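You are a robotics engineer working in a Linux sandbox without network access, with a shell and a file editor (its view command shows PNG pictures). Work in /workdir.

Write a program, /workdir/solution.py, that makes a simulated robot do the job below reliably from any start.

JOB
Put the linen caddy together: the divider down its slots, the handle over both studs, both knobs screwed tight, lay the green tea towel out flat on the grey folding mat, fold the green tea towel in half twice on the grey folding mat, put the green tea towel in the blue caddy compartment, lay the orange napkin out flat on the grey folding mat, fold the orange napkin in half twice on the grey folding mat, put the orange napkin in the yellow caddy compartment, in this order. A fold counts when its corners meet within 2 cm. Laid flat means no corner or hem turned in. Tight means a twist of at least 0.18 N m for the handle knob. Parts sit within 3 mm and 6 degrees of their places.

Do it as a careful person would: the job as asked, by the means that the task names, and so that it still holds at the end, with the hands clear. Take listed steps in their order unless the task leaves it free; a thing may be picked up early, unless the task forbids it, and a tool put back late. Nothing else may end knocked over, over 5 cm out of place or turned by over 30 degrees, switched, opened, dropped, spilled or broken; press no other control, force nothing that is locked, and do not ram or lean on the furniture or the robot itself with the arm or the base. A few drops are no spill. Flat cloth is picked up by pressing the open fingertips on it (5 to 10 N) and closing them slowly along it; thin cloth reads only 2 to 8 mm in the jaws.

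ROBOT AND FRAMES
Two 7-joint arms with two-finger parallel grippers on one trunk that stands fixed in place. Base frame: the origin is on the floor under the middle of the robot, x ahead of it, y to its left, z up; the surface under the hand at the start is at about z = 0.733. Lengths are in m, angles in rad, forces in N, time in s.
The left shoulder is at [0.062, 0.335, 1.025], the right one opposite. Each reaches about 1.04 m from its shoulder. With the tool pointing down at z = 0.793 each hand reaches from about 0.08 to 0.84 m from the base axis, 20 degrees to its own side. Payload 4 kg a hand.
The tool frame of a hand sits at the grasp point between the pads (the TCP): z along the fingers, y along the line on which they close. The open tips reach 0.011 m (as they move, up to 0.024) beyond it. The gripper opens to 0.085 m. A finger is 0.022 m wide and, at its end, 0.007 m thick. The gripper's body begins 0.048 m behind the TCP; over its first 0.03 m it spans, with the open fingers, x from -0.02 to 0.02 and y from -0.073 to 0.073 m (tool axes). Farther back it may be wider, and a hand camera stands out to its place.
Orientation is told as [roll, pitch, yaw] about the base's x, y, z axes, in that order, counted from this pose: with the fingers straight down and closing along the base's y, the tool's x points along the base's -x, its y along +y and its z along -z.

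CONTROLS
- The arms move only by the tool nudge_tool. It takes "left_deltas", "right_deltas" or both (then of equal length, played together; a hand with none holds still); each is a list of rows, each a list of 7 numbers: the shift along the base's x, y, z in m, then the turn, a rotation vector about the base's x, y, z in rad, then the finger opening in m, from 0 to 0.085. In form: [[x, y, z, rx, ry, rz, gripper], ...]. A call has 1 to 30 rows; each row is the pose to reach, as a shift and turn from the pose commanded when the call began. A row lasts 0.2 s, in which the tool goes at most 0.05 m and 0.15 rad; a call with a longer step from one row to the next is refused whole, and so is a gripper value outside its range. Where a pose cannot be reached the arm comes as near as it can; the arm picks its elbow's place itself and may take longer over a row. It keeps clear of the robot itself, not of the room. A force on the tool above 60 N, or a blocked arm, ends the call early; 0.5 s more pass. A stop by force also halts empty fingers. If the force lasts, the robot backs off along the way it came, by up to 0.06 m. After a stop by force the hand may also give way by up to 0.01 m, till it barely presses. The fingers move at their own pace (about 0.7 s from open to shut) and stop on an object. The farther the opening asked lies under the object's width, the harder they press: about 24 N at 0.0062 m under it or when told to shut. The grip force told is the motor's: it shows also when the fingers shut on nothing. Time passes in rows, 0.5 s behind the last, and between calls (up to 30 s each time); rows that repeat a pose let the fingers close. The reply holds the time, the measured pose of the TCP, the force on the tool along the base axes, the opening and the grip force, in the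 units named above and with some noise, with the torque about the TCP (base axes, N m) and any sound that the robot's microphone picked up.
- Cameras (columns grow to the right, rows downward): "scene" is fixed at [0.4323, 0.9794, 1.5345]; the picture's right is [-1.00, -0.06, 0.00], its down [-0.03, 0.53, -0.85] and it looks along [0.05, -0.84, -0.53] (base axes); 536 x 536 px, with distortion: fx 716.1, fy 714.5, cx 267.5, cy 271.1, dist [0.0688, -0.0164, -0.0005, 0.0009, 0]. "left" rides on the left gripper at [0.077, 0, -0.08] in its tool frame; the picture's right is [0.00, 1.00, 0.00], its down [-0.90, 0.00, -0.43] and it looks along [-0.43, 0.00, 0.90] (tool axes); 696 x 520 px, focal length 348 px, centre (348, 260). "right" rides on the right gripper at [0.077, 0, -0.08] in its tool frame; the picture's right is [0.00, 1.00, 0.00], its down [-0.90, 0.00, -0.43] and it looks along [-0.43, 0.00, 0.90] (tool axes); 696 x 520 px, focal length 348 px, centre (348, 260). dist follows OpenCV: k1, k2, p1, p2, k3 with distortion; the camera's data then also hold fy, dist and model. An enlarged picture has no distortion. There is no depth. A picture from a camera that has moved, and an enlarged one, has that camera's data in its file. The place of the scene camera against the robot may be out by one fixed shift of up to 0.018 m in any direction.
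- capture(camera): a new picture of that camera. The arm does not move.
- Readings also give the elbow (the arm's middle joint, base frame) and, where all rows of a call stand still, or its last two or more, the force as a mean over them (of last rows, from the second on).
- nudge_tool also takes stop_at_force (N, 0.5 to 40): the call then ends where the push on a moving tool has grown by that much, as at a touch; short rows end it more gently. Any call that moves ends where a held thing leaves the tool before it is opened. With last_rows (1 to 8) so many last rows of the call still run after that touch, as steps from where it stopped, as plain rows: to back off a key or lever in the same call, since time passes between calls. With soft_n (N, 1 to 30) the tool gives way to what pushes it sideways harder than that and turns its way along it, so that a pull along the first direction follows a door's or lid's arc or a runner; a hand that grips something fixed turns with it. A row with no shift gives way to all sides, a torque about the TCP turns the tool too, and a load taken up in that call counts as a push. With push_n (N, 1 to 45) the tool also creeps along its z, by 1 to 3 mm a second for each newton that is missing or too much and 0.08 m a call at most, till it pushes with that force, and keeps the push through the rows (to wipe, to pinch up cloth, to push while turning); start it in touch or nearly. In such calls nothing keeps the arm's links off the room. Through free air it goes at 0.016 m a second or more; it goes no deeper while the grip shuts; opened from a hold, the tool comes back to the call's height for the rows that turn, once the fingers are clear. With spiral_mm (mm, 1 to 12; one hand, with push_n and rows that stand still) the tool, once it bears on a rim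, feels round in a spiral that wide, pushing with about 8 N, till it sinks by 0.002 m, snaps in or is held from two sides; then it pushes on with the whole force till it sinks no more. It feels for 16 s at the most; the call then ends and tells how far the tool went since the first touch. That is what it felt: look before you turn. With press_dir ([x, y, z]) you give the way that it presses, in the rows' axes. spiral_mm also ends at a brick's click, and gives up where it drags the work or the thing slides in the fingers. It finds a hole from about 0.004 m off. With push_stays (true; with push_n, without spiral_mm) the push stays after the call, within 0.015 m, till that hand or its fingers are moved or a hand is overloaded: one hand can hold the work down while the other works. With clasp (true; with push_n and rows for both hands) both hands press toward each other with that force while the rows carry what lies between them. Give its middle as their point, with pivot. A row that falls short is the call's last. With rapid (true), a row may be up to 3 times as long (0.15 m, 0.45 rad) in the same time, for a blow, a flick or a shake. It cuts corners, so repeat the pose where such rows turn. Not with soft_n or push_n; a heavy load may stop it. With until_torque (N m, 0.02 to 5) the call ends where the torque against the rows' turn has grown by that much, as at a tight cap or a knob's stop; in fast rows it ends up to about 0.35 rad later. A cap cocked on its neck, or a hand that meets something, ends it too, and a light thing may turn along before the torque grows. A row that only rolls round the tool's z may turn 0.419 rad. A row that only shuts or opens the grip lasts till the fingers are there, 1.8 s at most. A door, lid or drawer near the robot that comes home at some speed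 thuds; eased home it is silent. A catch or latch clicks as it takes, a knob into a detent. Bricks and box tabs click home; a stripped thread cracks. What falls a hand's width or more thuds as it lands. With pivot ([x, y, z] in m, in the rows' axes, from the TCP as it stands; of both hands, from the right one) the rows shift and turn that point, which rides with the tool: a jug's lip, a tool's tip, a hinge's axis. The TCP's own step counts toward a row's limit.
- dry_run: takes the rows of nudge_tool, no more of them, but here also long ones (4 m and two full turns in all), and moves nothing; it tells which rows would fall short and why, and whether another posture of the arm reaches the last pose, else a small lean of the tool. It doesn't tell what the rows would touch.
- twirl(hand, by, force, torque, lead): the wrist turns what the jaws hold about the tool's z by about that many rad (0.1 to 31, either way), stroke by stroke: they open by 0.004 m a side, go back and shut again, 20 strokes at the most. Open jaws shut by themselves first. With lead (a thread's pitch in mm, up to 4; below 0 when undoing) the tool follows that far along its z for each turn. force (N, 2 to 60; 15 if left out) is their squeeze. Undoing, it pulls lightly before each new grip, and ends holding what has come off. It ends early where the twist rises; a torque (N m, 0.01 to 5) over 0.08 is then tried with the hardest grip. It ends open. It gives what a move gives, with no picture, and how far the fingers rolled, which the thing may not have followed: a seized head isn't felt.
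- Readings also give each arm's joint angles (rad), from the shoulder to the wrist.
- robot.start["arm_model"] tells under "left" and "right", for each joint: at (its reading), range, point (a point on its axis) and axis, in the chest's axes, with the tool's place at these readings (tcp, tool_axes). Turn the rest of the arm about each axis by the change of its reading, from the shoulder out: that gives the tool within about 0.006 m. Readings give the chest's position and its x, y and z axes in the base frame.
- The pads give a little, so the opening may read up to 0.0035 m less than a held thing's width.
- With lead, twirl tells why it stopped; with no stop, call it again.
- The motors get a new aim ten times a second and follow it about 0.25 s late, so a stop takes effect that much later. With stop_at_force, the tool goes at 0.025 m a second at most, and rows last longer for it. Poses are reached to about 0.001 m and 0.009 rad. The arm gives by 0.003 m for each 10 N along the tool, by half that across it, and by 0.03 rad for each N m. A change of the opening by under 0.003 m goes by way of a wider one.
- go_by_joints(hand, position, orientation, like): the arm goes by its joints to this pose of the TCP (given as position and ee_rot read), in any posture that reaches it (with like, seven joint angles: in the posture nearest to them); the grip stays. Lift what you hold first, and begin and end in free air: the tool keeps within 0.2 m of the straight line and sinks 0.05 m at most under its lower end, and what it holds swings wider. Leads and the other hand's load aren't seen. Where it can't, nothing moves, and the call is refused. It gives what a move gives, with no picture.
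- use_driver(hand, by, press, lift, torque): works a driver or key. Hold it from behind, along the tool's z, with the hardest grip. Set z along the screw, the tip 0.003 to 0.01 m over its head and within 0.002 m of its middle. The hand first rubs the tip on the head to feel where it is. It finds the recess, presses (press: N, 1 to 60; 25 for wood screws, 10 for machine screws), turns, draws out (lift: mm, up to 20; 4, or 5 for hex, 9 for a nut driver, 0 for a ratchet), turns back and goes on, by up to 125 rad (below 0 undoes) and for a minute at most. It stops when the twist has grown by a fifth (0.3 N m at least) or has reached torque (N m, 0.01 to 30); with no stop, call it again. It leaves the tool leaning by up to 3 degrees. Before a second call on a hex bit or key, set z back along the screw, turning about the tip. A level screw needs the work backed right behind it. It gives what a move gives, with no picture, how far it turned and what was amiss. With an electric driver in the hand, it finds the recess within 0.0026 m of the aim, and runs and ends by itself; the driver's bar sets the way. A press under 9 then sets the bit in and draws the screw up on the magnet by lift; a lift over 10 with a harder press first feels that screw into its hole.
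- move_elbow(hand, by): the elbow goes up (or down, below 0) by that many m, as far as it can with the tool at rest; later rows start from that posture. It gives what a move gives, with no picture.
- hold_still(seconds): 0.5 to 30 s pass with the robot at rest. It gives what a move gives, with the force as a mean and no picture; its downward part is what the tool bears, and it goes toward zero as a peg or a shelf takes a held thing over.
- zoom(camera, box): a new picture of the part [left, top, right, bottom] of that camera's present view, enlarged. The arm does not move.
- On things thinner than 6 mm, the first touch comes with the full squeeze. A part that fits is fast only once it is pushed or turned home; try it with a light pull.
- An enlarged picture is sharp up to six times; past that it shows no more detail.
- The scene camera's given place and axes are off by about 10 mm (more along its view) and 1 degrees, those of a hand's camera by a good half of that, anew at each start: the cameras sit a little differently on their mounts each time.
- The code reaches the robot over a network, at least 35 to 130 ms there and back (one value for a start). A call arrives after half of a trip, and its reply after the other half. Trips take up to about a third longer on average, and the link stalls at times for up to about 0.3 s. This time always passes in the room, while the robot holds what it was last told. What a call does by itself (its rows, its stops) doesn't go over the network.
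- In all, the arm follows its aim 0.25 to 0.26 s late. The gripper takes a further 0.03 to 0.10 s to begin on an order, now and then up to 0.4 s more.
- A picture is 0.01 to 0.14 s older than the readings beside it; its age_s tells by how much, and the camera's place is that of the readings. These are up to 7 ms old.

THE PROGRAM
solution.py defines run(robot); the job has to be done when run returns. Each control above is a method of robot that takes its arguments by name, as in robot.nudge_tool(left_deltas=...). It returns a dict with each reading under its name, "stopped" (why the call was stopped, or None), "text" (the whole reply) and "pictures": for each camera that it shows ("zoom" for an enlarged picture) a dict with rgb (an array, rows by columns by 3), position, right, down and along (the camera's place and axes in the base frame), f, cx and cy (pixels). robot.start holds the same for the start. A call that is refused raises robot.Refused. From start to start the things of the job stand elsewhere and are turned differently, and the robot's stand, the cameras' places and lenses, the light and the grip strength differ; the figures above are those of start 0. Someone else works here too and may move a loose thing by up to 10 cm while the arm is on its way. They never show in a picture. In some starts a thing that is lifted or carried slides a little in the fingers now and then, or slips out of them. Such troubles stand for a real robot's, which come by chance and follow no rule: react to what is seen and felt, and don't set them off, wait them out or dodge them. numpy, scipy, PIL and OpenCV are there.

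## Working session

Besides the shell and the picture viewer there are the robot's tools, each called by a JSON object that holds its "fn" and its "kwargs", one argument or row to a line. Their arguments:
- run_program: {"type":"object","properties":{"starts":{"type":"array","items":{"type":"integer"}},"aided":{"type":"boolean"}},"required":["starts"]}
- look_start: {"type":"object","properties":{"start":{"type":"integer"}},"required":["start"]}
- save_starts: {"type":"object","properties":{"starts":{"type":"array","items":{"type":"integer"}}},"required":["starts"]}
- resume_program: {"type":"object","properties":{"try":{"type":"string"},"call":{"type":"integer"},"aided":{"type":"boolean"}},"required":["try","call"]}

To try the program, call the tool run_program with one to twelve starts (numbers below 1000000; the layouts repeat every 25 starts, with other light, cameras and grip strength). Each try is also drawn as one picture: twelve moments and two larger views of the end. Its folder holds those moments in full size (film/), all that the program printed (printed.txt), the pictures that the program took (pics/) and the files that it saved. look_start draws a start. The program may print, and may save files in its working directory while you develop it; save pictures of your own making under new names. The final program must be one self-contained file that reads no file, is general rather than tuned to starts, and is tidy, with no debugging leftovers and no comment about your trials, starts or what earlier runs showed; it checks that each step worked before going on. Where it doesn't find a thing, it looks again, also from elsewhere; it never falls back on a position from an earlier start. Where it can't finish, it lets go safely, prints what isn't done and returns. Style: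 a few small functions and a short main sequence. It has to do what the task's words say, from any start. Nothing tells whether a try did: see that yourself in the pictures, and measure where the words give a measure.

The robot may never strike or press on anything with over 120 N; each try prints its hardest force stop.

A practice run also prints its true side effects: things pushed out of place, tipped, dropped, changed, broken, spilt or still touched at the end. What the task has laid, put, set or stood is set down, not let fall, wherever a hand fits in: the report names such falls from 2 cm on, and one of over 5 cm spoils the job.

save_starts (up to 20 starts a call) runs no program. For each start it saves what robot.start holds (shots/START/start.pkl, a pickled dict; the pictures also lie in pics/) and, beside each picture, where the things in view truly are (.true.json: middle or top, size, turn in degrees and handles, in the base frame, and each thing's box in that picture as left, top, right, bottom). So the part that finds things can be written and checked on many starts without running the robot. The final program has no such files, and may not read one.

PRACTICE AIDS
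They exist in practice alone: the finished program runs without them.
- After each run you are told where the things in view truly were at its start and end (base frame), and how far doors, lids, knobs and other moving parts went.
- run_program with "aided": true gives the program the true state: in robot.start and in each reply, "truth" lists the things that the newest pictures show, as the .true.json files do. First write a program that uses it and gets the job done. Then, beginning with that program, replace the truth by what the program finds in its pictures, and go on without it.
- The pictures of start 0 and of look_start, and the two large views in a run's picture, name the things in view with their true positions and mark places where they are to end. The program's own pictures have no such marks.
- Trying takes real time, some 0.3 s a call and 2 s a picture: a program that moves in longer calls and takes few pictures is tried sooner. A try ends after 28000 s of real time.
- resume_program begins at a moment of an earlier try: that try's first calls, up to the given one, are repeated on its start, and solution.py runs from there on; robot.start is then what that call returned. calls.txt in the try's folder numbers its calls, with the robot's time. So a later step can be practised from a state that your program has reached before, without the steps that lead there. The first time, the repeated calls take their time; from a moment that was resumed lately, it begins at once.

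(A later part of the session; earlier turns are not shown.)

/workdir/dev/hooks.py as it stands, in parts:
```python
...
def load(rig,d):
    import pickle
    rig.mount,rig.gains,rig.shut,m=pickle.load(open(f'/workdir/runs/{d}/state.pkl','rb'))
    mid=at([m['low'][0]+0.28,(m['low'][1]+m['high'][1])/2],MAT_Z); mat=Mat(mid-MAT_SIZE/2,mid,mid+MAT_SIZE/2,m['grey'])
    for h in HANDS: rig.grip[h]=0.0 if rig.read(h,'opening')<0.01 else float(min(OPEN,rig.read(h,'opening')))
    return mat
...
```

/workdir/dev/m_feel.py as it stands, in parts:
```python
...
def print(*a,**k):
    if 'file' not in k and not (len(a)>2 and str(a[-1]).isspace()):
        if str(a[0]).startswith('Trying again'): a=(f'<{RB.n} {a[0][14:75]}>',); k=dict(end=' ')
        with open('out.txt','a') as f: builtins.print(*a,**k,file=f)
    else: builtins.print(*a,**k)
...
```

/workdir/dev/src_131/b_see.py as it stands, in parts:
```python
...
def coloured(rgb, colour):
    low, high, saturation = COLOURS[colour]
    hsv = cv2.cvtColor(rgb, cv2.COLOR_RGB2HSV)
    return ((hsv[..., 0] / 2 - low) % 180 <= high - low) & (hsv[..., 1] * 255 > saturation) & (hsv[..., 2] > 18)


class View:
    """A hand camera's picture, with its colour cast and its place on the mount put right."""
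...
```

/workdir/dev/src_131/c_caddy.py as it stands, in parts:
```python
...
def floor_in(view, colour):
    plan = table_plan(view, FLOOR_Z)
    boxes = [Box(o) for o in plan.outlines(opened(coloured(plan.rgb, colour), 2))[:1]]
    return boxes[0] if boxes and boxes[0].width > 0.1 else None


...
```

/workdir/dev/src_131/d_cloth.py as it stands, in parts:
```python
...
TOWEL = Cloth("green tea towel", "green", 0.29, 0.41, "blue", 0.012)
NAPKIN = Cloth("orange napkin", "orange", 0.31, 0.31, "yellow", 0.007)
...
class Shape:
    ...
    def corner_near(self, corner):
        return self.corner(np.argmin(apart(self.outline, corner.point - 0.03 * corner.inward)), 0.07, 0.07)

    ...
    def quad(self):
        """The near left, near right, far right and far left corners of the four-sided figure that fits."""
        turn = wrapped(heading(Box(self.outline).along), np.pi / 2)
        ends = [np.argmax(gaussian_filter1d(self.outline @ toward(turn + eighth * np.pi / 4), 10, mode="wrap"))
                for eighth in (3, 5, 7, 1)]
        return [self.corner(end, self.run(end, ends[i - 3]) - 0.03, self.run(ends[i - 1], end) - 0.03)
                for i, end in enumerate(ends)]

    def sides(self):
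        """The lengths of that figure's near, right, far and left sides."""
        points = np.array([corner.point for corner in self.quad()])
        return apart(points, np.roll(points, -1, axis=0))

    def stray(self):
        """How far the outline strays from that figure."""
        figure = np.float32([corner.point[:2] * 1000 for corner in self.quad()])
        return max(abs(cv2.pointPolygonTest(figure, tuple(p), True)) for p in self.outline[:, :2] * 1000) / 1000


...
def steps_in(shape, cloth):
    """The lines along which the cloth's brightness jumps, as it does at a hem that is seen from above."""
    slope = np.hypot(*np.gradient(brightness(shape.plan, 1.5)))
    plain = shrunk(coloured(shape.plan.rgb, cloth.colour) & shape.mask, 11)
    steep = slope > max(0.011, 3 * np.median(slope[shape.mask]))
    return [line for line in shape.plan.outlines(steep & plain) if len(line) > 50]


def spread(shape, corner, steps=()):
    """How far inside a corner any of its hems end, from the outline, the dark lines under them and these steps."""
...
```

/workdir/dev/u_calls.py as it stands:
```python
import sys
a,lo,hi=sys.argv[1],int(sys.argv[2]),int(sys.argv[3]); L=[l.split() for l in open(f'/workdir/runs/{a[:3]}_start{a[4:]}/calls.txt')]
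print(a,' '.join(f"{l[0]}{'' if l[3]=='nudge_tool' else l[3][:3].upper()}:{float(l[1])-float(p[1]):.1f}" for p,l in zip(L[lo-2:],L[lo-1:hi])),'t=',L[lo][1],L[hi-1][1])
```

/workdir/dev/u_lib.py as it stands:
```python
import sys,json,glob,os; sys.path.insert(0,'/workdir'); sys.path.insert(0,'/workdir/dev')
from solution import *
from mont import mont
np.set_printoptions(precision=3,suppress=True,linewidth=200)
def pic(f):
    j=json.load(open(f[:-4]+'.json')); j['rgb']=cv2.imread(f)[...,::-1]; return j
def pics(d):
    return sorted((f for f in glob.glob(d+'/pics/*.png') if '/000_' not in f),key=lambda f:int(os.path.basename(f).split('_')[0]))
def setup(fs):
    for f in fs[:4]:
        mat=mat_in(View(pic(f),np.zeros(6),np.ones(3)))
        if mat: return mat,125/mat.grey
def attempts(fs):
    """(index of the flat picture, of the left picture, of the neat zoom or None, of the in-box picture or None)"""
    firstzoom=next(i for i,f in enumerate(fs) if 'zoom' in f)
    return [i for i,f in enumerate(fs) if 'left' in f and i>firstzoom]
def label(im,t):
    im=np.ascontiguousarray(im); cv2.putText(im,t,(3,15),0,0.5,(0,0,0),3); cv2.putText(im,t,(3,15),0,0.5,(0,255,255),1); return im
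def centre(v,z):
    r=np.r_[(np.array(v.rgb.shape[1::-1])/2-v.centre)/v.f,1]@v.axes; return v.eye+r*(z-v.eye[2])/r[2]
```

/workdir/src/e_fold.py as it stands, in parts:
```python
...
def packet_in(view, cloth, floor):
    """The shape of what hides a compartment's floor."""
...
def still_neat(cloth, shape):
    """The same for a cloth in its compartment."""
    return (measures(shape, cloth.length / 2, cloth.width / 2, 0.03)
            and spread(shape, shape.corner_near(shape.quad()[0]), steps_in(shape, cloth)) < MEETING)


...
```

```bash
cd /workdir; cat dev/mont.py; cat > /tmp/v1.py <<'E'
import sys; sys.path.insert(0,'/workdir/dev')
from u_lib import *
d='/workdir/runs/131_start228'
ims=[label(cv2.imread(f'{d}/pics/{n}_right.png'),str(n)) for n in (701,723,743,752,762,771,780,791,801)]
cv2.imwrite('/workdir/view/a.png',np.vstack([np.hstack(ims[i:i+3]) for i in (0,3,6)]))
E
python3 /tmp/v1.py; python3 dev/u_calls.py 131_228 645 770
```

```text
#!/usr/bin/env python3
"""mont.py out cols width files..."""
import sys, cv2, numpy as np, os
def mont(files, cols, w, label=True):
    ims=[]
    for f in files:
        im=cv2.imread(f) if isinstance(f,str) else f
        h=int(round(im.shape[0]*w/im.shape[1]))
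        im=cv2.resize(im,(w,h),interpolation=cv2.INTER_AREA if w<im.shape[1] else cv2.INTER_CUBIC)
        if label and isinstance(f,str):
            t='/'.join(p for p in f.split('/')[-3:] if p not in('pics','runs'))[:-4].replace('_start','s').replace('__','_').replace('0.','.')
            cv2.putText(im,t,(3,13),0,0.42,(0,0,0),3); cv2.putText(im,t,(3,13),0,0.42,(0,255,255),1)
        ims.append(im)
    H=max(i.shape[0] for i in ims)
    ims=[np.pad(i,((0,H-i.shape[0]),(0,0),(0,0))) for i in ims]
    while len(ims)%cols: ims.append(np.zeros_like(ims[0]))
    return np.vstack([np.hstack(ims[r:r+cols]) for r in range(0,len(ims),cols)])
if __name__=='__main__':
    cv2.imwrite(sys.argv[1],mont(sys.argv[4:],int(sys.argv[2]),int(sys.argv[3])))
131_228 645:3.2 646CAP:0.2 647:3.3 648:4.6 649:2.0 650:1.8 651:3.4 652:1.3 653:1.8 654:8.2 655:1.4 656:1.2 657:1.7 658:5.6 659:1.1 660:3.4 661:1.6 662:1.6 663:1.1 664:3.3 665CAP:0.1 666:1.8 667CAP:0.1 668:3.9 669:1.2 670:1.7 671:2.4 672:6.7 673:1.2 674:1.3 675:1.7 676:2.4 677:1.7 678:1.4 679:1.9 680:3.4 681:3.8 682:1.5 683:1.1 684:2.6 685CAP:0.1 686:1.9 687CAP:0.2 688:2.9 689:1.3 690:1.6 691:2.4 692:2.2 693:1.3 694:1.2 695:1.8 696CAP:0.2 697:2.6 698:1.3 699:1.6 700:2.5 701:2.2 702:1.3 703:1.2 704:1.5 705CAP:0.1 706:2.6 707:1.1 708:1.7 709:2.4 710:2.7 711:1.3 712:1.0 713:1.5 714CAP:0.1 715:2.4 716:1.3 717:1.6 718:2.5 719:3.9 720:1.2 721:1.1 722:2.0 723CAP:0.2 724:2.5 725:1.2 726:1.8 727:2.4 728:1.9 729:1.3 730:1.2 731:1.6 732CAP:0.1 733:1.3 734CAP:0.2 735:2.9 736:1.3 737:1.4 738:2.4 739:1.5 740:1.6 741:1.3 742:1.1 743:1.7 744CAP:0.1 745:2.6 746:1.3 747:1.6 748:2.5 749:2.1 750:1.3 751:1.1 752:1.6 753CAP:0.1 754:2.5 755:1.2 756:1.7 757:2.4 758:2.6 759:1.4 760:1.1 761:1.4 762CAP:0.4 763:2.4 764:1.3 765:1.6 766:2.5 767:2.3 768:1.5 769:1.1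 770:1.6 t= 1650.9 1877.2
```

View /workdir/view/a.png

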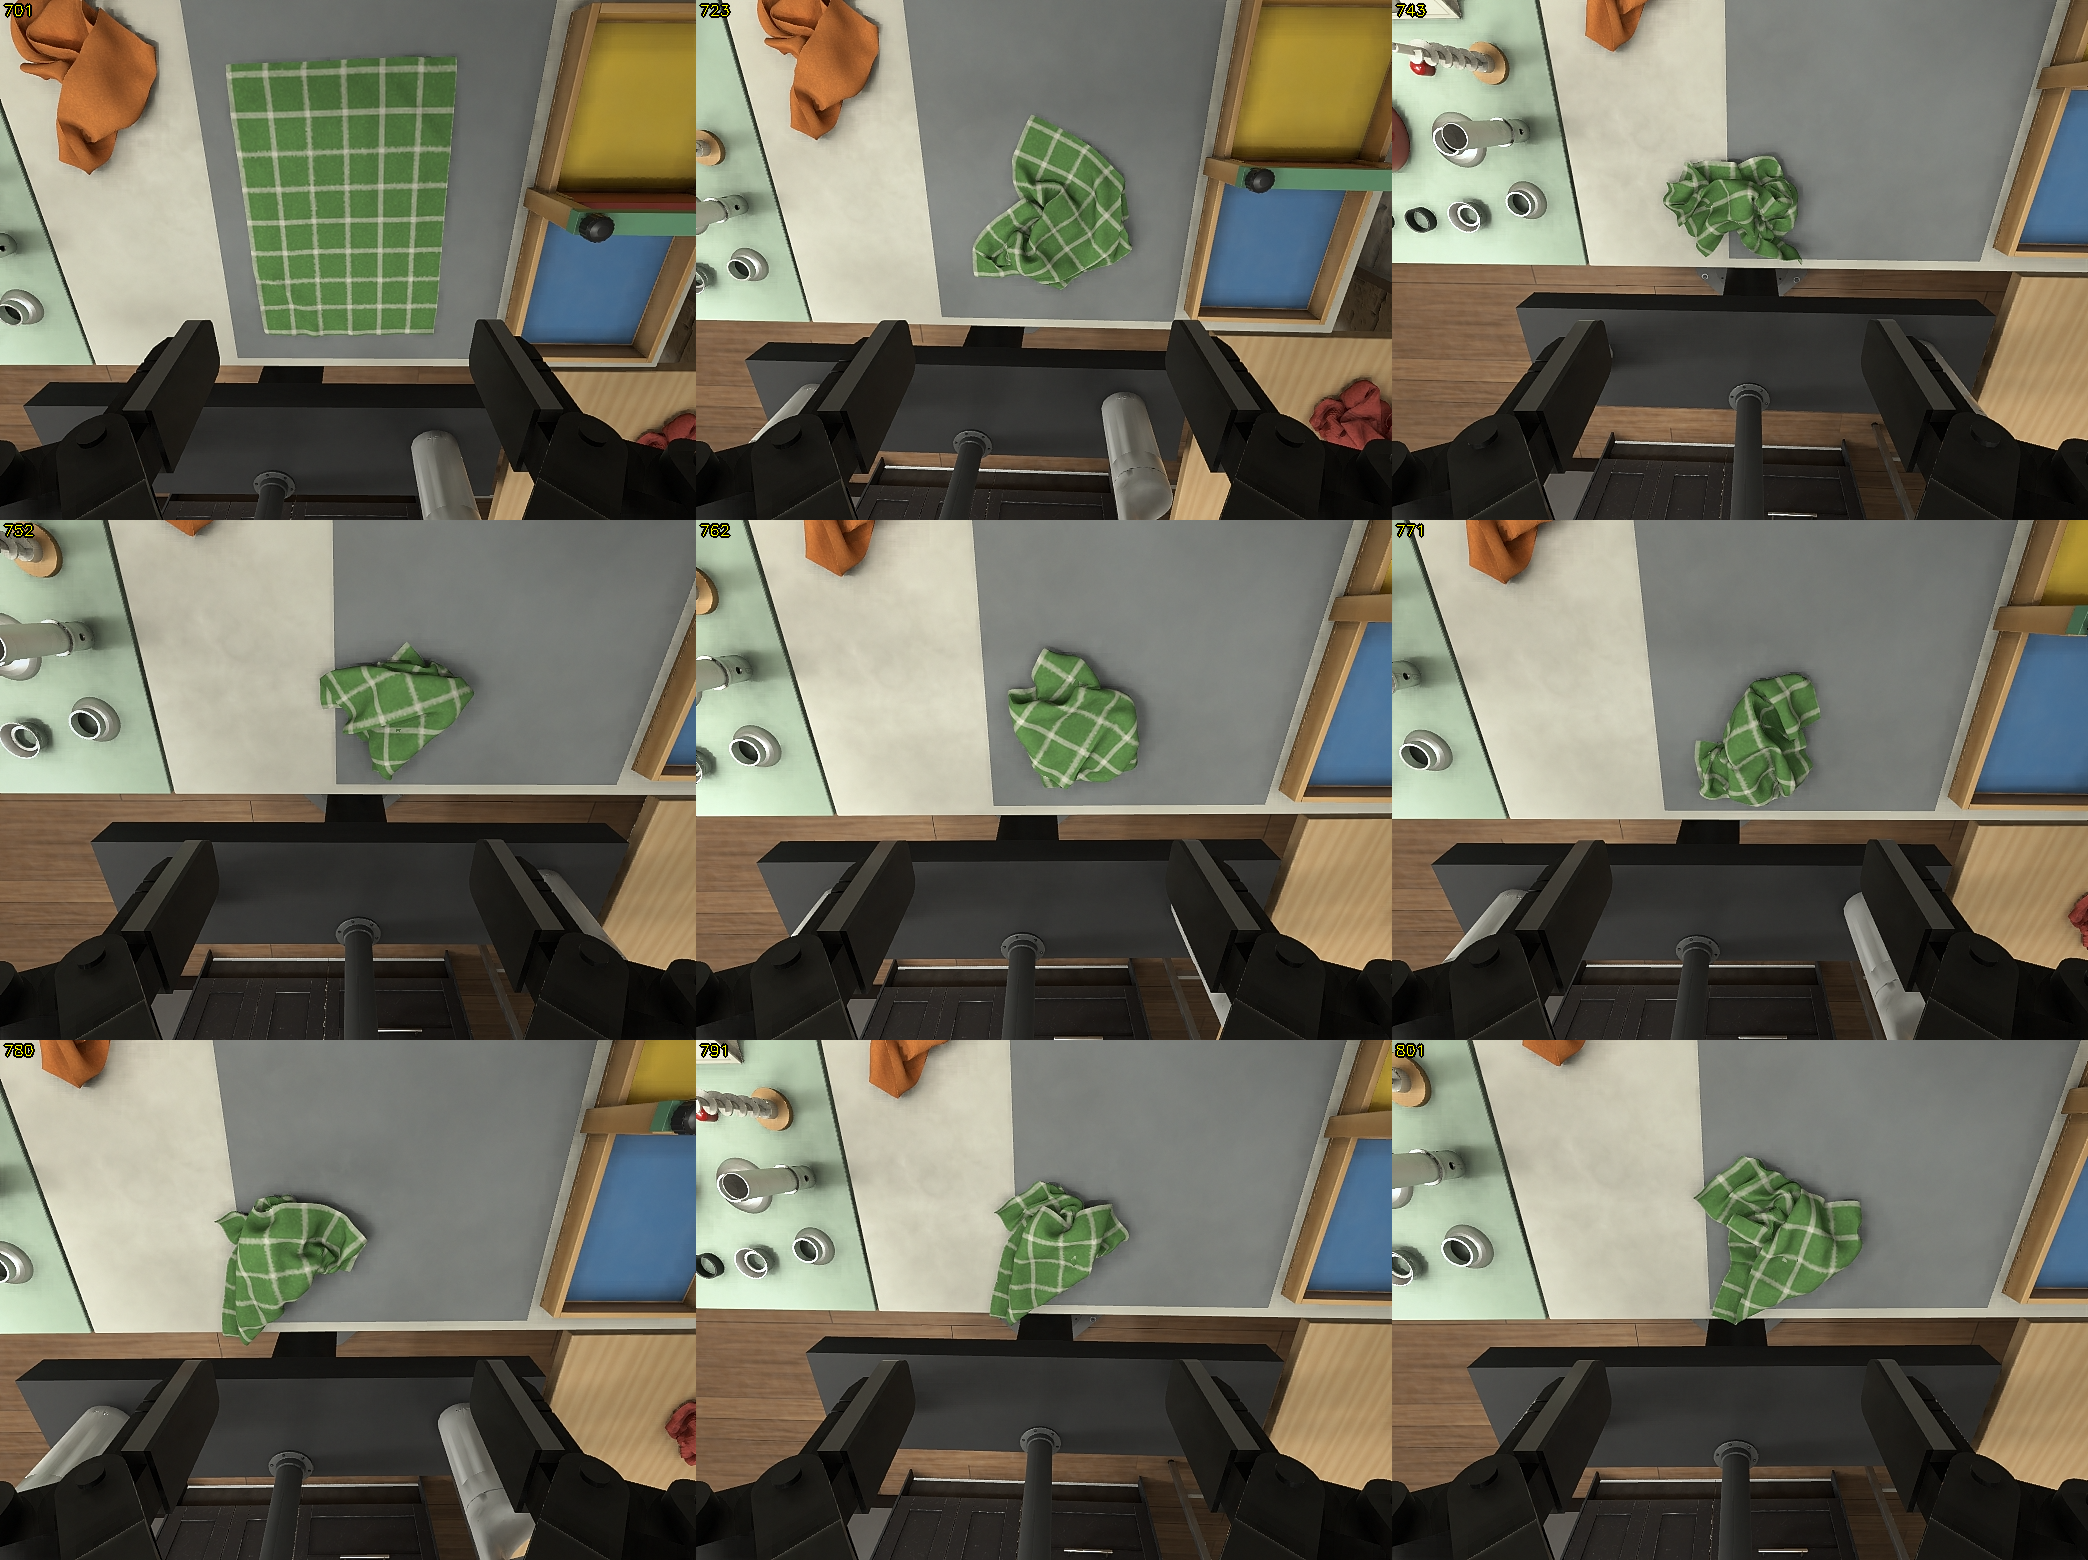

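```bash
cd /workdir; ls runs/131_start233/film runs/131_start228/film; python3 - <<'E'
import cv2,glob
for r in (233,228):
    for f in sorted(glob.glob(f'/workdir/runs/131_start{r}/film/*.png')): print(f[-22:],cv2.imread(f).shape,end='; ')
    print(cv2.imread(f'/workdir/runs/131_start{r}/film.png').shape)
E
```

```text
runs/131_start228/film:
00_0s.png
01_53s.png
02_107s.png
03_249s.png
04_520s.png
05_890s.png
06_1219s.png
07_1509s.png
08_1860s.png
09_2537s.png
10_3119s.png
11_3737s.png

runs/131_start233/film:
00_0s.png
01_43s.png
02_80s.png
03_119s.png
04_172s.png
05_307s.png
06_714s.png
07_986s.png
08_1287s.png
09_1507s.png
10_1760s.png
11_1983s.png
tart233/film/00_0s.png (400, 640, 3); art233/film/01_43s.png (400, 640, 3); art233/film/02_80s.png (400, 640, 3); rt233/film/03_119s.png (400, 640, 3); rt233/film/04_172s.png (400, 640, 3); rt233/film/05_307s.png (400, 640, 3); rt233/film/06_714s.png (400, 640, 3); rt233/film/07_986s.png (400, 640, 3); t233/film/08_1287s.png (400, 640, 3); t233/film/09_1507s.png (400, 640, 3); t233/film/10_1760s.png (400, 640, 3); t233/film/11_1983s.png (400, 640, 3); (1000, 1280, 3)
tart228/film/00_0s.png (400, 640, 3); art228/film/01_53s.png (400, 640, 3); rt228/film/02_107s.png (400, 640, 3); rt228/film/03_249s.png (400, 640, 3); rt228/film/04_520s.png (400, 640, 3); rt228/film/05_890s.png (400, 640, 3); t228/film/06_1219s.png (400, 640, 3); t228/film/07_1509s.png (400, 640, 3); t228/film/08_1860s.png (400, 640, 3); t228/film/09_2537s.png (400, 640, 3); t228/film/10_3119s.png (400, 640, 3); t228/film/11_3737s.png (400, 640, 3); (1000, 1280, 3)
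```

View /workdir/runs/131_start233/film.png

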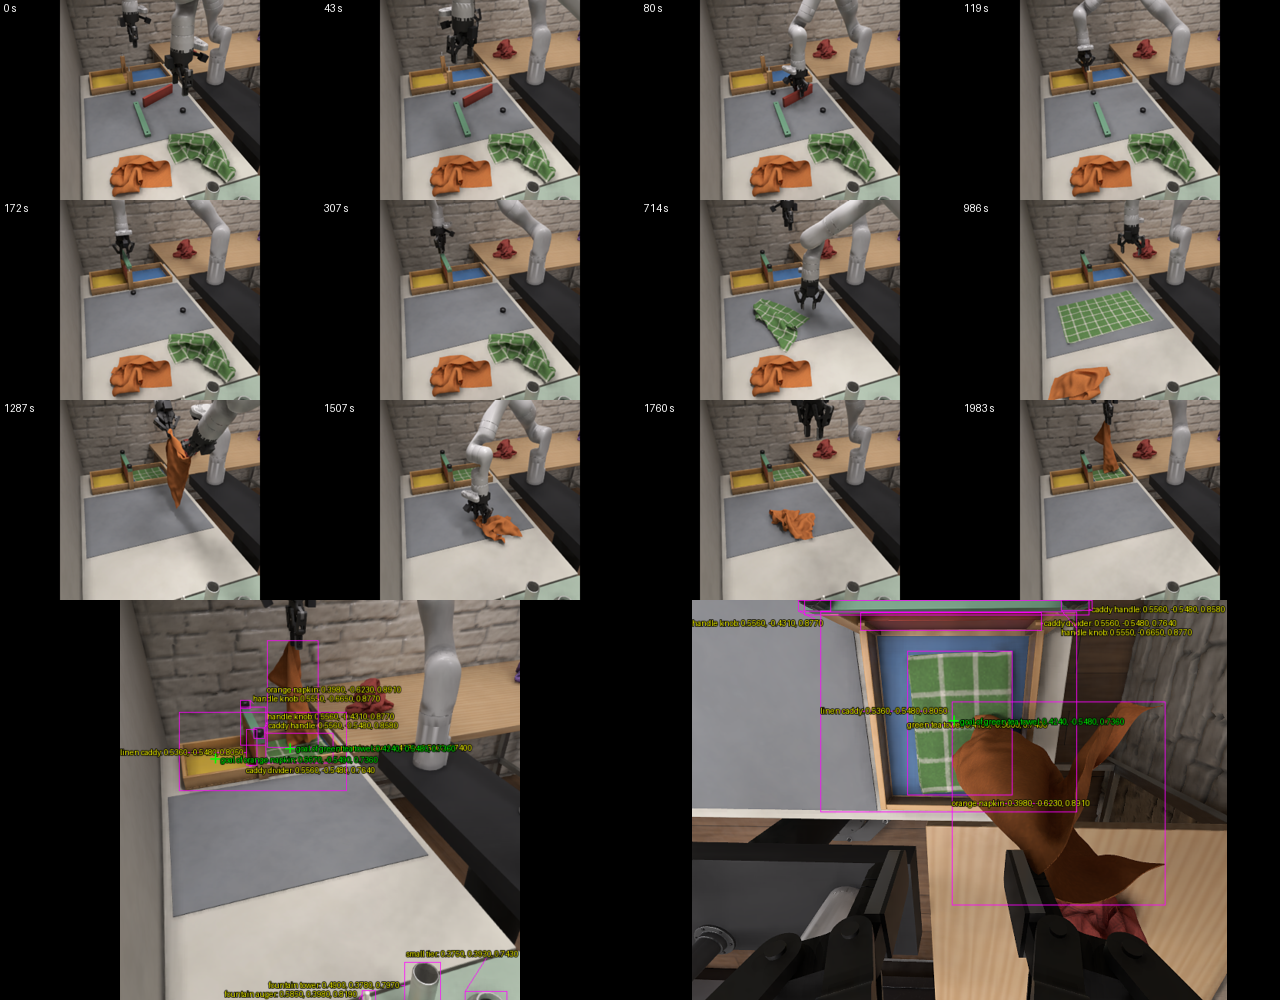

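```bash
cd /workdir; cat > /tmp/v2.py <<'E'
import sys; sys.path.insert(0,'/workdir/dev')
from u_lib import *
def crop(f,col):
    im=cv2.imread(f); m=coloured(im[...,::-1].astype(np.float32),col); m[400:]=0
    n,l,st,c=cv2.connectedComponentsWithStats(cv2.dilate(m.astype(np.uint8),np.ones((7,7))))
    k=1+np.argmax(st[1:,4]-30*np.abs(c[1:,0]-348)); x,y=c[k]
    M=np.float32([[2.6,0,260-2.6*x],[0,2.6,260-2.6*y]])
    return label(cv2.warpAffine(im,M,(520,520),flags=cv2.INTER_CUBIC),f[-27:])
d='/workdir/runs/131_start228'
ims=[crop(f'{d}/pics/{n}_right.png','green') for n in (721,723,741,743,789,791)]
cv2.imwrite('/workdir/view/a.png',np.vstack([np.hstack(ims[0::2]),np.hstack(ims[1::2])]))
E
python3 /tmp/v2.py; ls runs/131_start233/pics | grep png | sort -n | tr '\n' ' ' | cut -c 700-1900; grep -n capture runs/131_start233/calls.txt | awk '$2>1050 && $2<1400 {printf "%s@%s ",$1,$2}'
```

```text
ght.png 333_zoom.png 335_right.png 363_right.png 365_right.png 366_zoom.png 369_right.png 371_zoom.png 373_right.png 374_zoom.png 376_right.png 377_zoom.png 387_right.png 388_zoom.png 390_right.png 412_left.png 433_right.png 440_right.png 442_right.png 443_zoom.png 458_right.png 460_right.png 483_right.png 487_right.png 489_right.png 501_right.png 525_right.png 538_right.png 560_right.png 576_right.png 597_right.png 606_right.png 615_right.png 624_right.png 634_right.png 643_right.png 652_right.png 663_right.png 675_right.png 684_right.png 693_right.png 702_right.png 711_right.png 720_right.png 730_right.png 739_right.png 748_right.png 757_right.png 766_right.png 775_right.png 785_right.png 794_right.png 803_right.png 812_right.png 821_right.png 830_right.png 839_right.png 849_right.png 858_right.png 867_right.png 876_right.png 885_right.png 894_right.png 
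367:367@1068.3 387:387@1126.8 394:394@1140.6 396:396@1144.9 411:411@1170.1 413:413@1173.5 435:435@1222.7 439:439@1232.6 441:441@1234.6 453:453@1258.0 476:476@1312.8 489:489@1339.6 510:510@1381.2 
```

View /workdir/view/a.png

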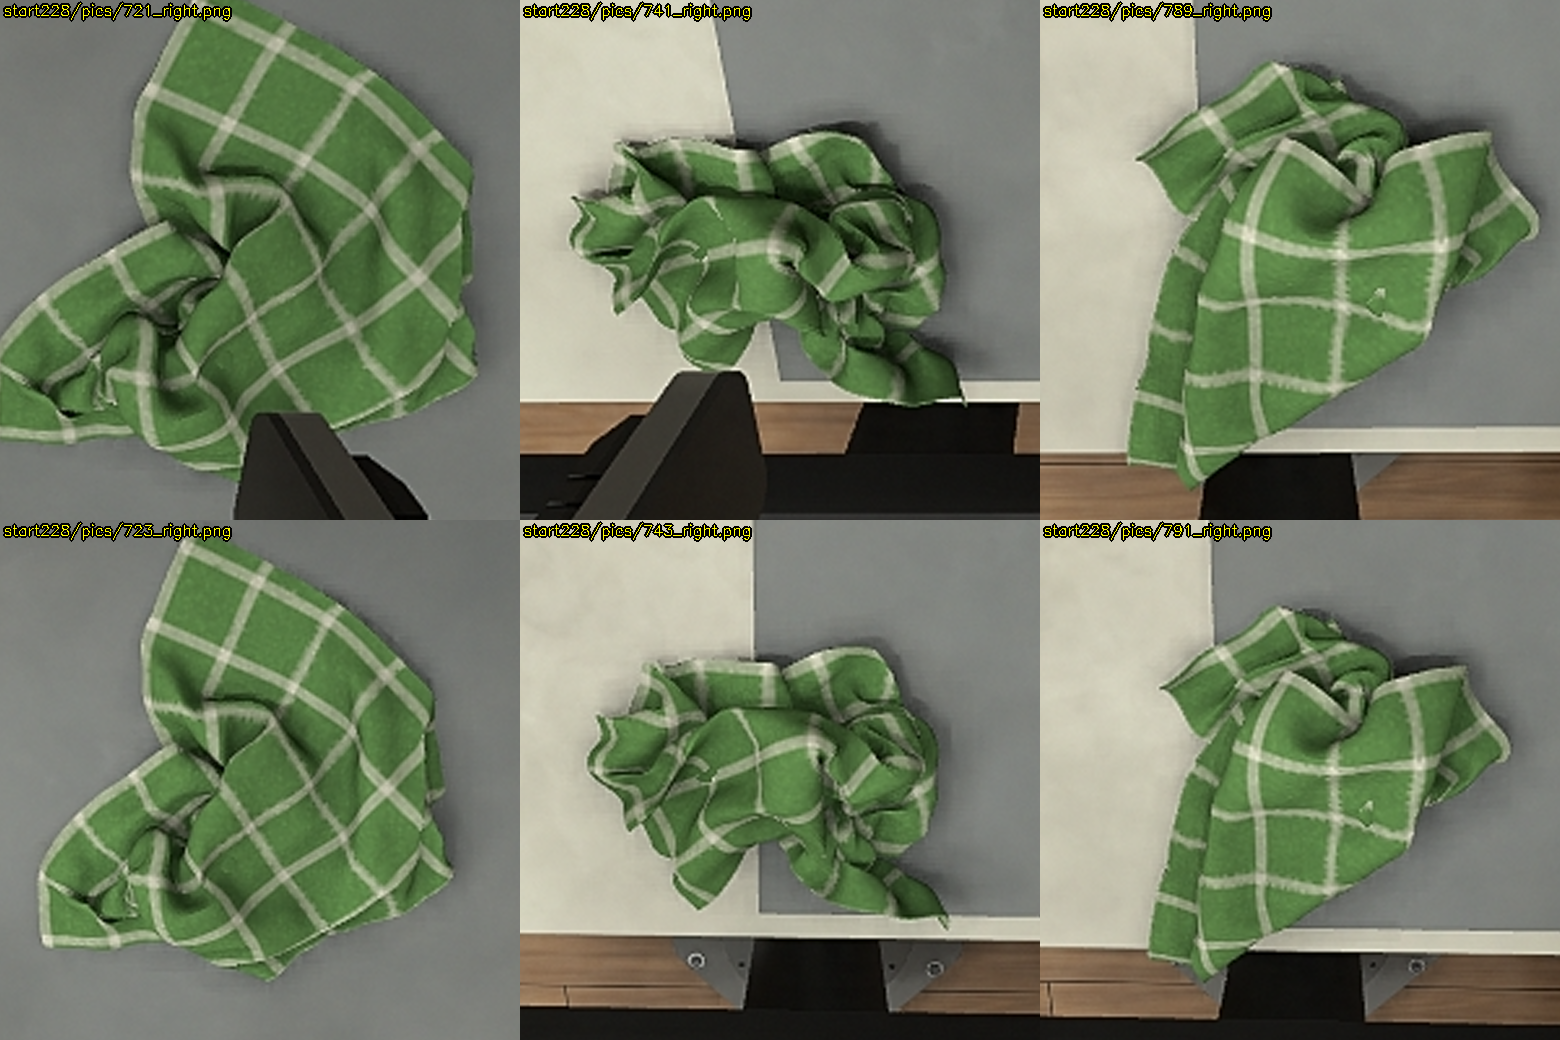

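```bash
cd /workdir; cat dev/u_box.py; python3 dev/u_box.py 131; grep -n "floor_in\|slot_in" src/*.py; sed -n '/^def floor_in/,/^def [a-z_]*(.*studs/p' src/c_caddy.py | head -120
```

```text
from u_lib import *
ims=[];cs=[]
for run in sys.argv[1:]:
  for d in sorted(glob.glob(f'/workdir/runs/{run}_start*')):
    fs=pics(d); mat,g=setup(fs); V=lambda f:View(pic(f),np.zeros(6),g)
    for i,f in enumerate(fs):
        if 'right' not in f: continue
        e=json.load(open(f[:-4]+'.json'))['position']
        if not (e[1]<mat.low[1]-0.1 and 1.04<e[2]<1.085 and i>60): continue
        v=V(f); cloth=TOWEL if centre(v,.74)[0]<mat.middle[0] else NAPKIN
        prev=[q for q in fs[:i] if 'right' in q]
        fl=floor_in(V(prev[-1]),cloth.floor) or floor_in(V(prev[-2]),cloth.floor)
        if fl is None: continue
        try: s2=packet_in(v,cloth,fl)
        except Failed: print(f,'none'); continue
        p=pp=s2.plan; c2=s2.corner_near(s2.quad()[0]); st=steps_in(s2,cloth); print(d[-3:],cloth.colour[0],'S%.0f'%(spread(s2,c2,st)*1000),'' if still_neat(cloth,s2) else 'NOT',end='| ')
        im=np.ascontiguousarray(np.uint8(pp.rgb.clip(0,255))); im[pp.cells(s2.outline)]=(255,255,255); cv2.circle(im,tuple(int(q) for q in pp.cells(c2.point)[::-1]),2,(255,0,0),-1)
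        u=np.clip(np.array(pp.cells(c2.point+0.015*c2.inward)),70,490)
        cs.append(label(im[u[0]-70:u[0]+70,u[1]-70:u[1]+70,::-1],f'{d[-3:]} S{spread(s2,c2,st)*1000:.0f}'))
        ims.append(label(np.uint8(p.rgb.clip(0,255))[...,::-1],f'{d[-3:]} {os.path.basename(f)[:4]}'))
cv2.imwrite('/workdir/view/a.png',mont(ims,7,210)); cv2.imwrite('/workdir/view/b.png',mont(cs,9,170))
224 g S4 | 224 o S10 | 225 g S2 | 225 o S4 | 226 g S3 | 226 o S4 | 227 g S3 | 227 o S47 NOT| 227 o S1 | 229 g S6 | 229 o S8 | 230 g S3 | 230 o S1 | 231 g S4 | 231 o S2 | 232 g S3 | 232 o S3 | 233 g S3 | 234 g S1 | 234 o S10 | /workdir/runs/131_start236/pics/171_right.png none
src/c_caddy.py:49:def floor_in(view, colour):
src/c_caddy.py:55:def slot_in(view):
src/c_caddy.py:57:    blue, yellow = floor_in(view, "blue"), floor_in(view, "yellow")
src/c_caddy.py:78:    view = rig.look(RIGHT, search(rig, "caddy", slot_in)[0], 0.38, 0.5 * np.pi, 0.17)
src/c_caddy.py:79:    slot = slot_in(view)
src/e_fold.py:145:    floor = search(rig, f"{cloth.floor} compartment", lambda view: floor_in(view, cloth.floor))
src/e_fold.py:146:    return floor_in(rig.look(RIGHT, floor.middle, 0.38, 0.5 * np.pi, 0.1), cloth.floor) or floor
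def floor_in(view, colour):
    plan = table_plan(view, FLOOR_Z)
    boxes = [Box(o) for o in plan.outlines(opened(coloured(plan.rgb, colour), 2))[:1]]
    return boxes[0] if boxes and boxes[0].width > 0.1 else None


def slot_in(view):
    """The middle of the strip between the caddy's two floors and the way along it."""
    blue, yellow = floor_in(view, "blue"), floor_in(view, "yellow")
    if blue is None or yellow is None:
        return None
    ways = [toward(heading(blue.along) + quarter * np.pi / 2) for quarter in range(4)]
    quarter = np.argmax(np.dot(ways, yellow.middle - blue.middle))
    end = blue.middle - ways[quarter] * (blue.width if quarter % 2 else blue.length) / 2
    return end + ways[quarter] * SLOT_FROM_END, np.cross(UP, ways[quarter])


def find_stud(rig, near):
    near = at(near, STUD_Z)
    for height in (0.16, 0.15, 0.19):
        found = spot(rig.look(RIGHT, near, height, 0.5 * np.pi, 0), near, 0.0032, 0.02, by_colour=True)
        if found is not None and apart(found, near) < 0.005:
            return found
        near = near if found is None else found
    raise Failed("a stud is not to be seen")


def find_slot(rig):
    """A view from over the caddy, and the slot's middle and way in it."""
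    view = rig.look(RIGHT, search(rig, "caddy", slot_in)[0], 0.38, 0.5 * np.pi, 0.17)
    slot = slot_in(view)
    if slot is None:
        raise Failed("the caddy is not where it was seen")
    return view, *slot


def stud_places(rig):
    _, middle, along = find_slot(rig)
    return [middle + along * STUD_SPAN * end for end in (-0.5, 0.5)]


def part_in(plan, part, mat, near):
    """The box of the part on the mat or in the caddy that is nearest to a point, or None."""
    if part.colour:
        mask = closed(coloured(plan.rgb, part.colour), 2)
    else:
        value = plan.rgb.max(axis=2)
        around = cv2.medianBlur(np.uint8(np.where(plan.seen, value, 125).clip(0, 255)), int(0.06 / plan.step) * 2 + 1)
        mask = plan.seen & (value < 0.55 * around) & (np.ptp(plan.rgb, axis=2) < 0.25 * value + 6)
        mask = binary_fill_holes(closed(mask, round(0.008 / plan.step)))
    boxes = [Box(o) for o in plan.outlines(opened(mask, round(0.004 / plan.step)))]
    boxes = [b for b in boxes if 0.7 < b.length / part.length < 2.1
             and b.width / b.length > 0.62 * part.width / part.length
             and between(b.middle, mat.low - [0.01, 0.235, 0], mat.high + [0.01, 0.1, 0])]
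    return min(boxes, key=lambda b: apart(b.middle, near), default=None)


def holes_in(view, box, within=0.015):
    return [spot(view, box.middle + box.along * STUD_SPAN * end, 0.0045, within) for end in (-0.5, 0.5)]


def find_part(rig, mat, part):
    return search(rig, part.name, lambda view: part_in(table_plan(view, part.top), part, mat, mat.middle))


def close_look(rig, mat, part, near, along=AHEAD):
    """A view, its plan and the part's box, from right over the part."""
    for _ in range(4):
        yaw = 0.5 * np.pi if part is KNOB else wrist_yaw(RIGHT, near, heading(along), 1.5 * np.pi)
        view = rig.look(RIGHT, near, 0.27, yaw, 0 if part is KNOB else 0.38)
        plan = Plan(view, near, 0.3)
        box = part_in(plan, part, mat, near)
        if box and apart(near, box.middle) < 0.015:
            return view, plan, box
        box = box or find_part(rig, mat, part)
        if part is KNOB and apart(near, box.middle) < 0.01 and spot(view, near, 0.0035, 0.01) is not None:
            return view, plan, box  # upside down, it shines as grey as the mat and shows only its hole
        near, along = box.middle, box.along
    raise Failed(f"the {part.name} is not to be seen from close by")


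def calibrate(rig, mat, hand):
    """Finds how the hand's camera sits on its mount from the handle's holes, seen from all round."""
    box = find_part(rig, mat, HANDLE)
    marks = np.array([box.middle + box.along * STUD_SPAN * end for end in (-0.5, 0.5)])
    rig.park(OTHER[hand])
    aim = min(marks, key=lambda m: apart(m, SHOULDER[hand] + 0.3 * AHEAD)) * 0.4 + box.middle * 0.6
    views, sightings = [], []
    for turn, height in ((0.5, 0.38), (1.7, 0.27), (2.9, 0.4), (4.1, 0.27), (5.3, 0.35)):
        views.append(rig.look(hand, aim, height, heading(aim - SHOULDER[hand]) + turn))
        sightings += [(len(views) - 1, m, views[-1].pixels(p)) for m, p in enumerate(holes_in(views[-1], box, 0.035))
                      if p is not None]
    rig.park(LEFT)
    mount, miss = fit_mount(views, sightings, marks) if len(sightings) > 5 else (None, np.inf)
    if miss > 0.7:
        raise Failed("the handle's holes were not seen well from all round")
    plans = [Plan(view, mat.middle, 0.2, 0.005) for view in views]
    grey = np.median(np.vstack([plan.rgb[plan.seen] for plan in plans]), axis=0)
    rig.mount[hand], rig.gains[hand] = mount, rig.gains[hand] * 125 / grey


# ---------------------------------------------------------------- picking up a part that has fallen

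def free_spot(rig, mat):
    """A place that both hands reach, with bare mat round it for a part that points ahead."""
    plan = Plan(rig.look(RIGHT, mat.middle - 0.1 * AHEAD, 0.55, 0.45), mat.middle, 0.3, 0.005)
    taken = np.abs(np.log((plan.rgb + 1) / 125)).max(axis=2) > 0.4
    taken |= coloured(plan.rgb, HANDLE.colour) | ~between(plan.grid, mat.low, mat.high)
    cost = 20 * cv2.blur(np.float32(taken), (21, 59)) + apart(plan.grid, [0.47, mat.middle[1] + 0.05])
    return plan.grid.reshape(-1, 3)[np.argmin(cost + 20 * (apart(plan.grid, SHOULDER[LEFT]) > 0.73))]


def caddy_frame(studs, part):
```

View /workdir/view/a.png

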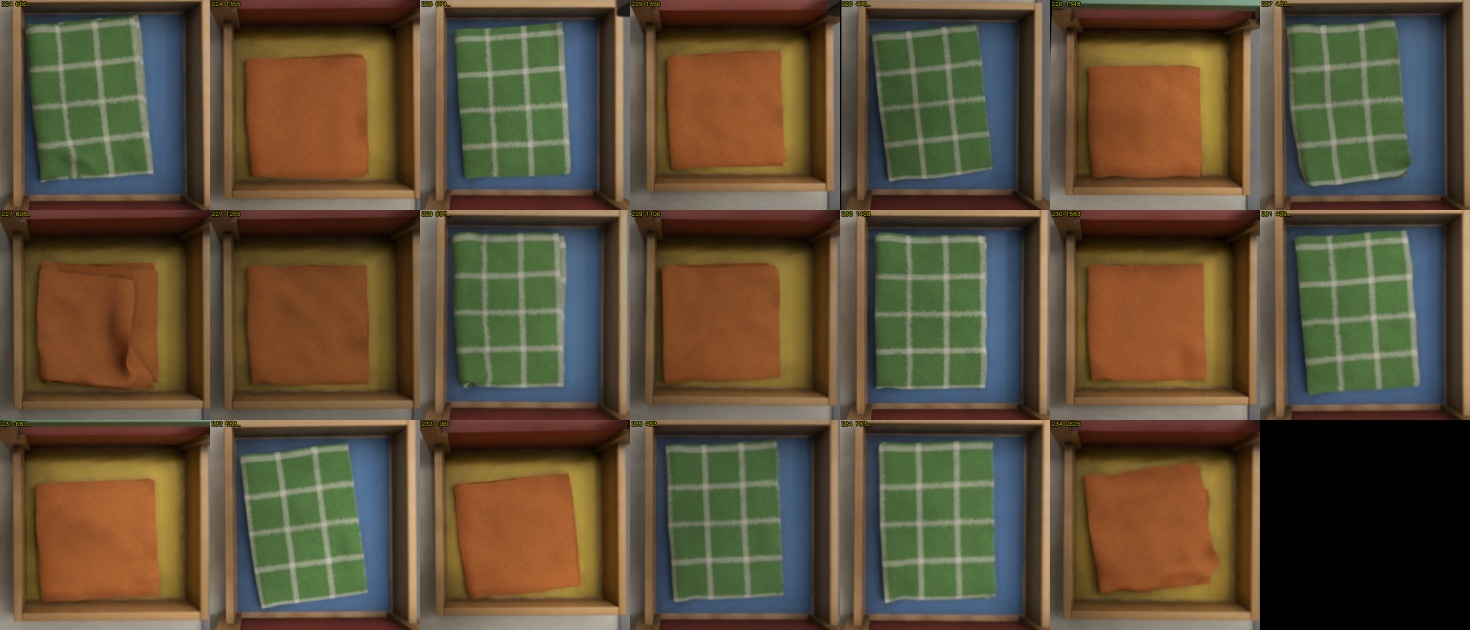

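```bash
cd /workdir; cat > dev/u_box2.py <<'E'
from u_lib import *
import pickle
out=[]
for run in sys.argv[1:]:
  for d in sorted(glob.glob(f'/workdir/runs/{run}_start*')):
    fs=pics(d); mat,g=setup(fs); V=lambda f:View(pic(f),np.zeros(6),g)
    for i,f in enumerate(fs):
        if 'right' not in f: continue
        e=json.load(open(f[:-4]+'.json'))['position']
        if not (e[1]<mat.low[1]-0.1 and 1.04<e[2]<1.085 and i>60): continue
        v=V(f); cloth=TOWEL if centre(v,.74)[0]<mat.middle[0] else NAPKIN
        prev=[q for q in fs[:i] if 'right' in q]
        fl=floor_in(V(prev[-1]),cloth.floor) or floor_in(V(prev[-2]),cloth.floor)
        if fl is None: continue
        try: s2=packet_in(v,cloth,fl)
        except Failed: continue
        c2=s2.corner_near(s2.quad()[0]); st=steps_in(s2,cloth)
        z=[q for q in fs[:i] if 'zoom' in q][-1]
        print(d[-3:],cloth.colour[0],'S%.0f'%(spread(s2,c2,st)*1000),'stray %.1f'%(s2.stray()*1000),np.int32(np.rint((s2.sides()-[cloth.width/2,cloth.length/2]*2)*1000)),'' if still_neat(cloth,s2) else 'NOT',end=' | ' if cloth is TOWEL else '\n')
        out.append((d[-3:],cloth.colour[0],f,z,np.uint8(s2.plan.rgb.clip(0,255))))
pickle.dump(out,open('/tmp/box.pkl','wb'))
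E
cd dev; python3 u_box2.py 125 126 131; python3 - <<'E'
import pickle,cv2,numpy as np
o=pickle.load(open('/tmp/box.pkl','rb')); sel=[[q for q in o if q[0]==s and q[1]=='o'][-1] for s in ('229','234','224')]
g=lambda im:np.uint8(np.clip(im*1.35,0,255))
cv2.imwrite('/workdir/view/a.png',np.vstack([np.hstack([cv2.resize(g(q[4][70:490,40:460,::-1]),(500,500)) for q in sel]),np.hstack([cv2.resize(cv2.imread(q[3]),(500,500)) for q in sel])]))
E
```

```text
200 g S4 stray 4.5 [ 7  7  9 11]  | 200 o S3 stray 6.0 [-10  -3  -6  -2] 
201 g S6 stray 3.9 [-2  3  8 -1]  | 201 o S5 stray 2.9 [-2 -7  5  1] 
202 g S2 stray 3.4 [-3  0  5  2]  | 202 o S1 stray 4.7 [-5 -3  2  2] 
203 g S3 stray 3.3 [ 3  4  4 -3]  | 203 o S9 stray 7.0 [-20 -24   9  11] 
204 g S5 stray 3.8 [ 3 -3  1  0]  | 204 o S5 stray 5.3 [-38   5 -11 -10] NOT
204 o S6 stray 3.2 [-7 -6 -5 -2] 
205 g S6 stray 4.3 [-1 -7 -3 -1]  | 205 o S2 stray 1.7 [-16  -7  -8  -2] 
206 g S4 stray 5.3 [-3  0  8  1]  | 206 o S4 stray 12.9 [-13 -16   5   4] 
207 g S7 stray 6.5 [-9  1  1  4]  | 207 o S23 stray 8.3 [ -2 -12   7  14] NOT
208 g S0 stray 3.3 [ 3  9  6 10]  | 208 o S5 stray 4.3 [ -3 -11  13   8] 
209 g S5 stray 3.1 [6 2 5 5]  | 209 o S1 stray 8.2 [-18 -15  11  10] 
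210 g S1 stray 6.9 [-9  0  8 -1]  | 210 o S5 stray 7.4 [ -3 -10  -5   4] 
211 g S14 stray 6.0 [-6 -4  3 -2]  | 211 o S6 stray 4.0 [-2 -5 -5 -1] 
212 g S1 stray 2.8 [5 5 4 4]  | 212 o S6 stray 4.3 [4 1 5 7] 
213 g S1 stray 7.6 [ 2 -4 -1 -1]  | 213 o S14 stray 7.9 [ -9 -18  -5   4] 
214 g S2 stray 2.8 [ 2 -7 -3 -3]  | 214 o S4 stray 3.0 [-1 -3 -3 -1] 
215 g S3 stray 3.9 [10 12 12 10]  | 215 o S20 stray 8.3 [22  3 -1 15] NOT
215 o S6 stray 5.9 [11 10  9 11] 
216 g S5 stray 4.5 [-3 -7  1 -1]  | 216 o S5 stray 4.8 [ 1 -3  1  1] 
217 g S3 stray 2.9 [6 4 7 5]  | 217 o S56 stray 4.3 [-7  1  4  4] NOT
217 o S15 stray 7.7 [ 4  2  7 14] 
218 g S4 stray 8.2 [ 8  6  7 10]  | 218 o S2 stray 4.2 [ 8  4 11  8] 
219 g S2 stray 2.1 [10  8  6  8]  | 219 o S3 stray 9.6 [ 8  7 13  8] 
220 g S1 stray 4.0 [ 0 -9 -1 -2]  | 220 o S0 stray 3.3 [-3 -6 -2 -3] 
221 g S13 stray 5.1 [ 7 -7  1  3]  | 221 o S3 stray 6.1 [-12  -2   2   0] 
222 g S4 stray 6.6 [7 0 0 7]  | 222 o S18 stray 8.6 [ 6 -1  3 16] NOT
222 o S1 stray 2.6 [5 3 5 3] 
223 g S1 stray 2.4 [5 0 2 0]  | 223 o S3 stray 8.7 [ 5 -2 -2  6] 
224 g S4 stray 6.6 [12  4  6 12]  | 224 o S10 stray 4.3 [10  4  7 13] 
225 g S2 stray 2.7 [ 1 -8 -1  1]  | 225 o S4 stray 3.1 [ 0 -4  0  3] 
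226 g S3 stray 3.0 [ 0 -6 -5 -5]  | 226 o S4 stray 4.4 [ -5 -10  -1  -9] 
227 g S3 stray 9.1 [ 5 14  7  3]  | 227 o S47 stray 6.4 [ 7  6  7 14] NOT
227 o S1 stray 3.4 [9 6 7 7] 
229 g S6 stray 5.5 [ 9  0 -2  5]  | 229 o S8 stray 6.2 [6 2 2 5] 
230 g S3 stray 4.3 [6 2 4 0]  | 230 o S1 stray 3.5 [2 1 3 3] 
231 g S4 stray 3.3 [10  3  7  8]  | 231 o S2 stray 3.4 [ 8 -2  6  4] 
232 g S3 stray 3.4 [ 4 -1  4  2]  | 232 o S3 stray 5.4 [6 0 2 2] 
233 g S3 stray 3.1 [7 2 4 5]  | 234 g S1 stray 3.1 [11  6  6  8]  | 234 o S10 stray 8.2 [10  5  5 13] 
```

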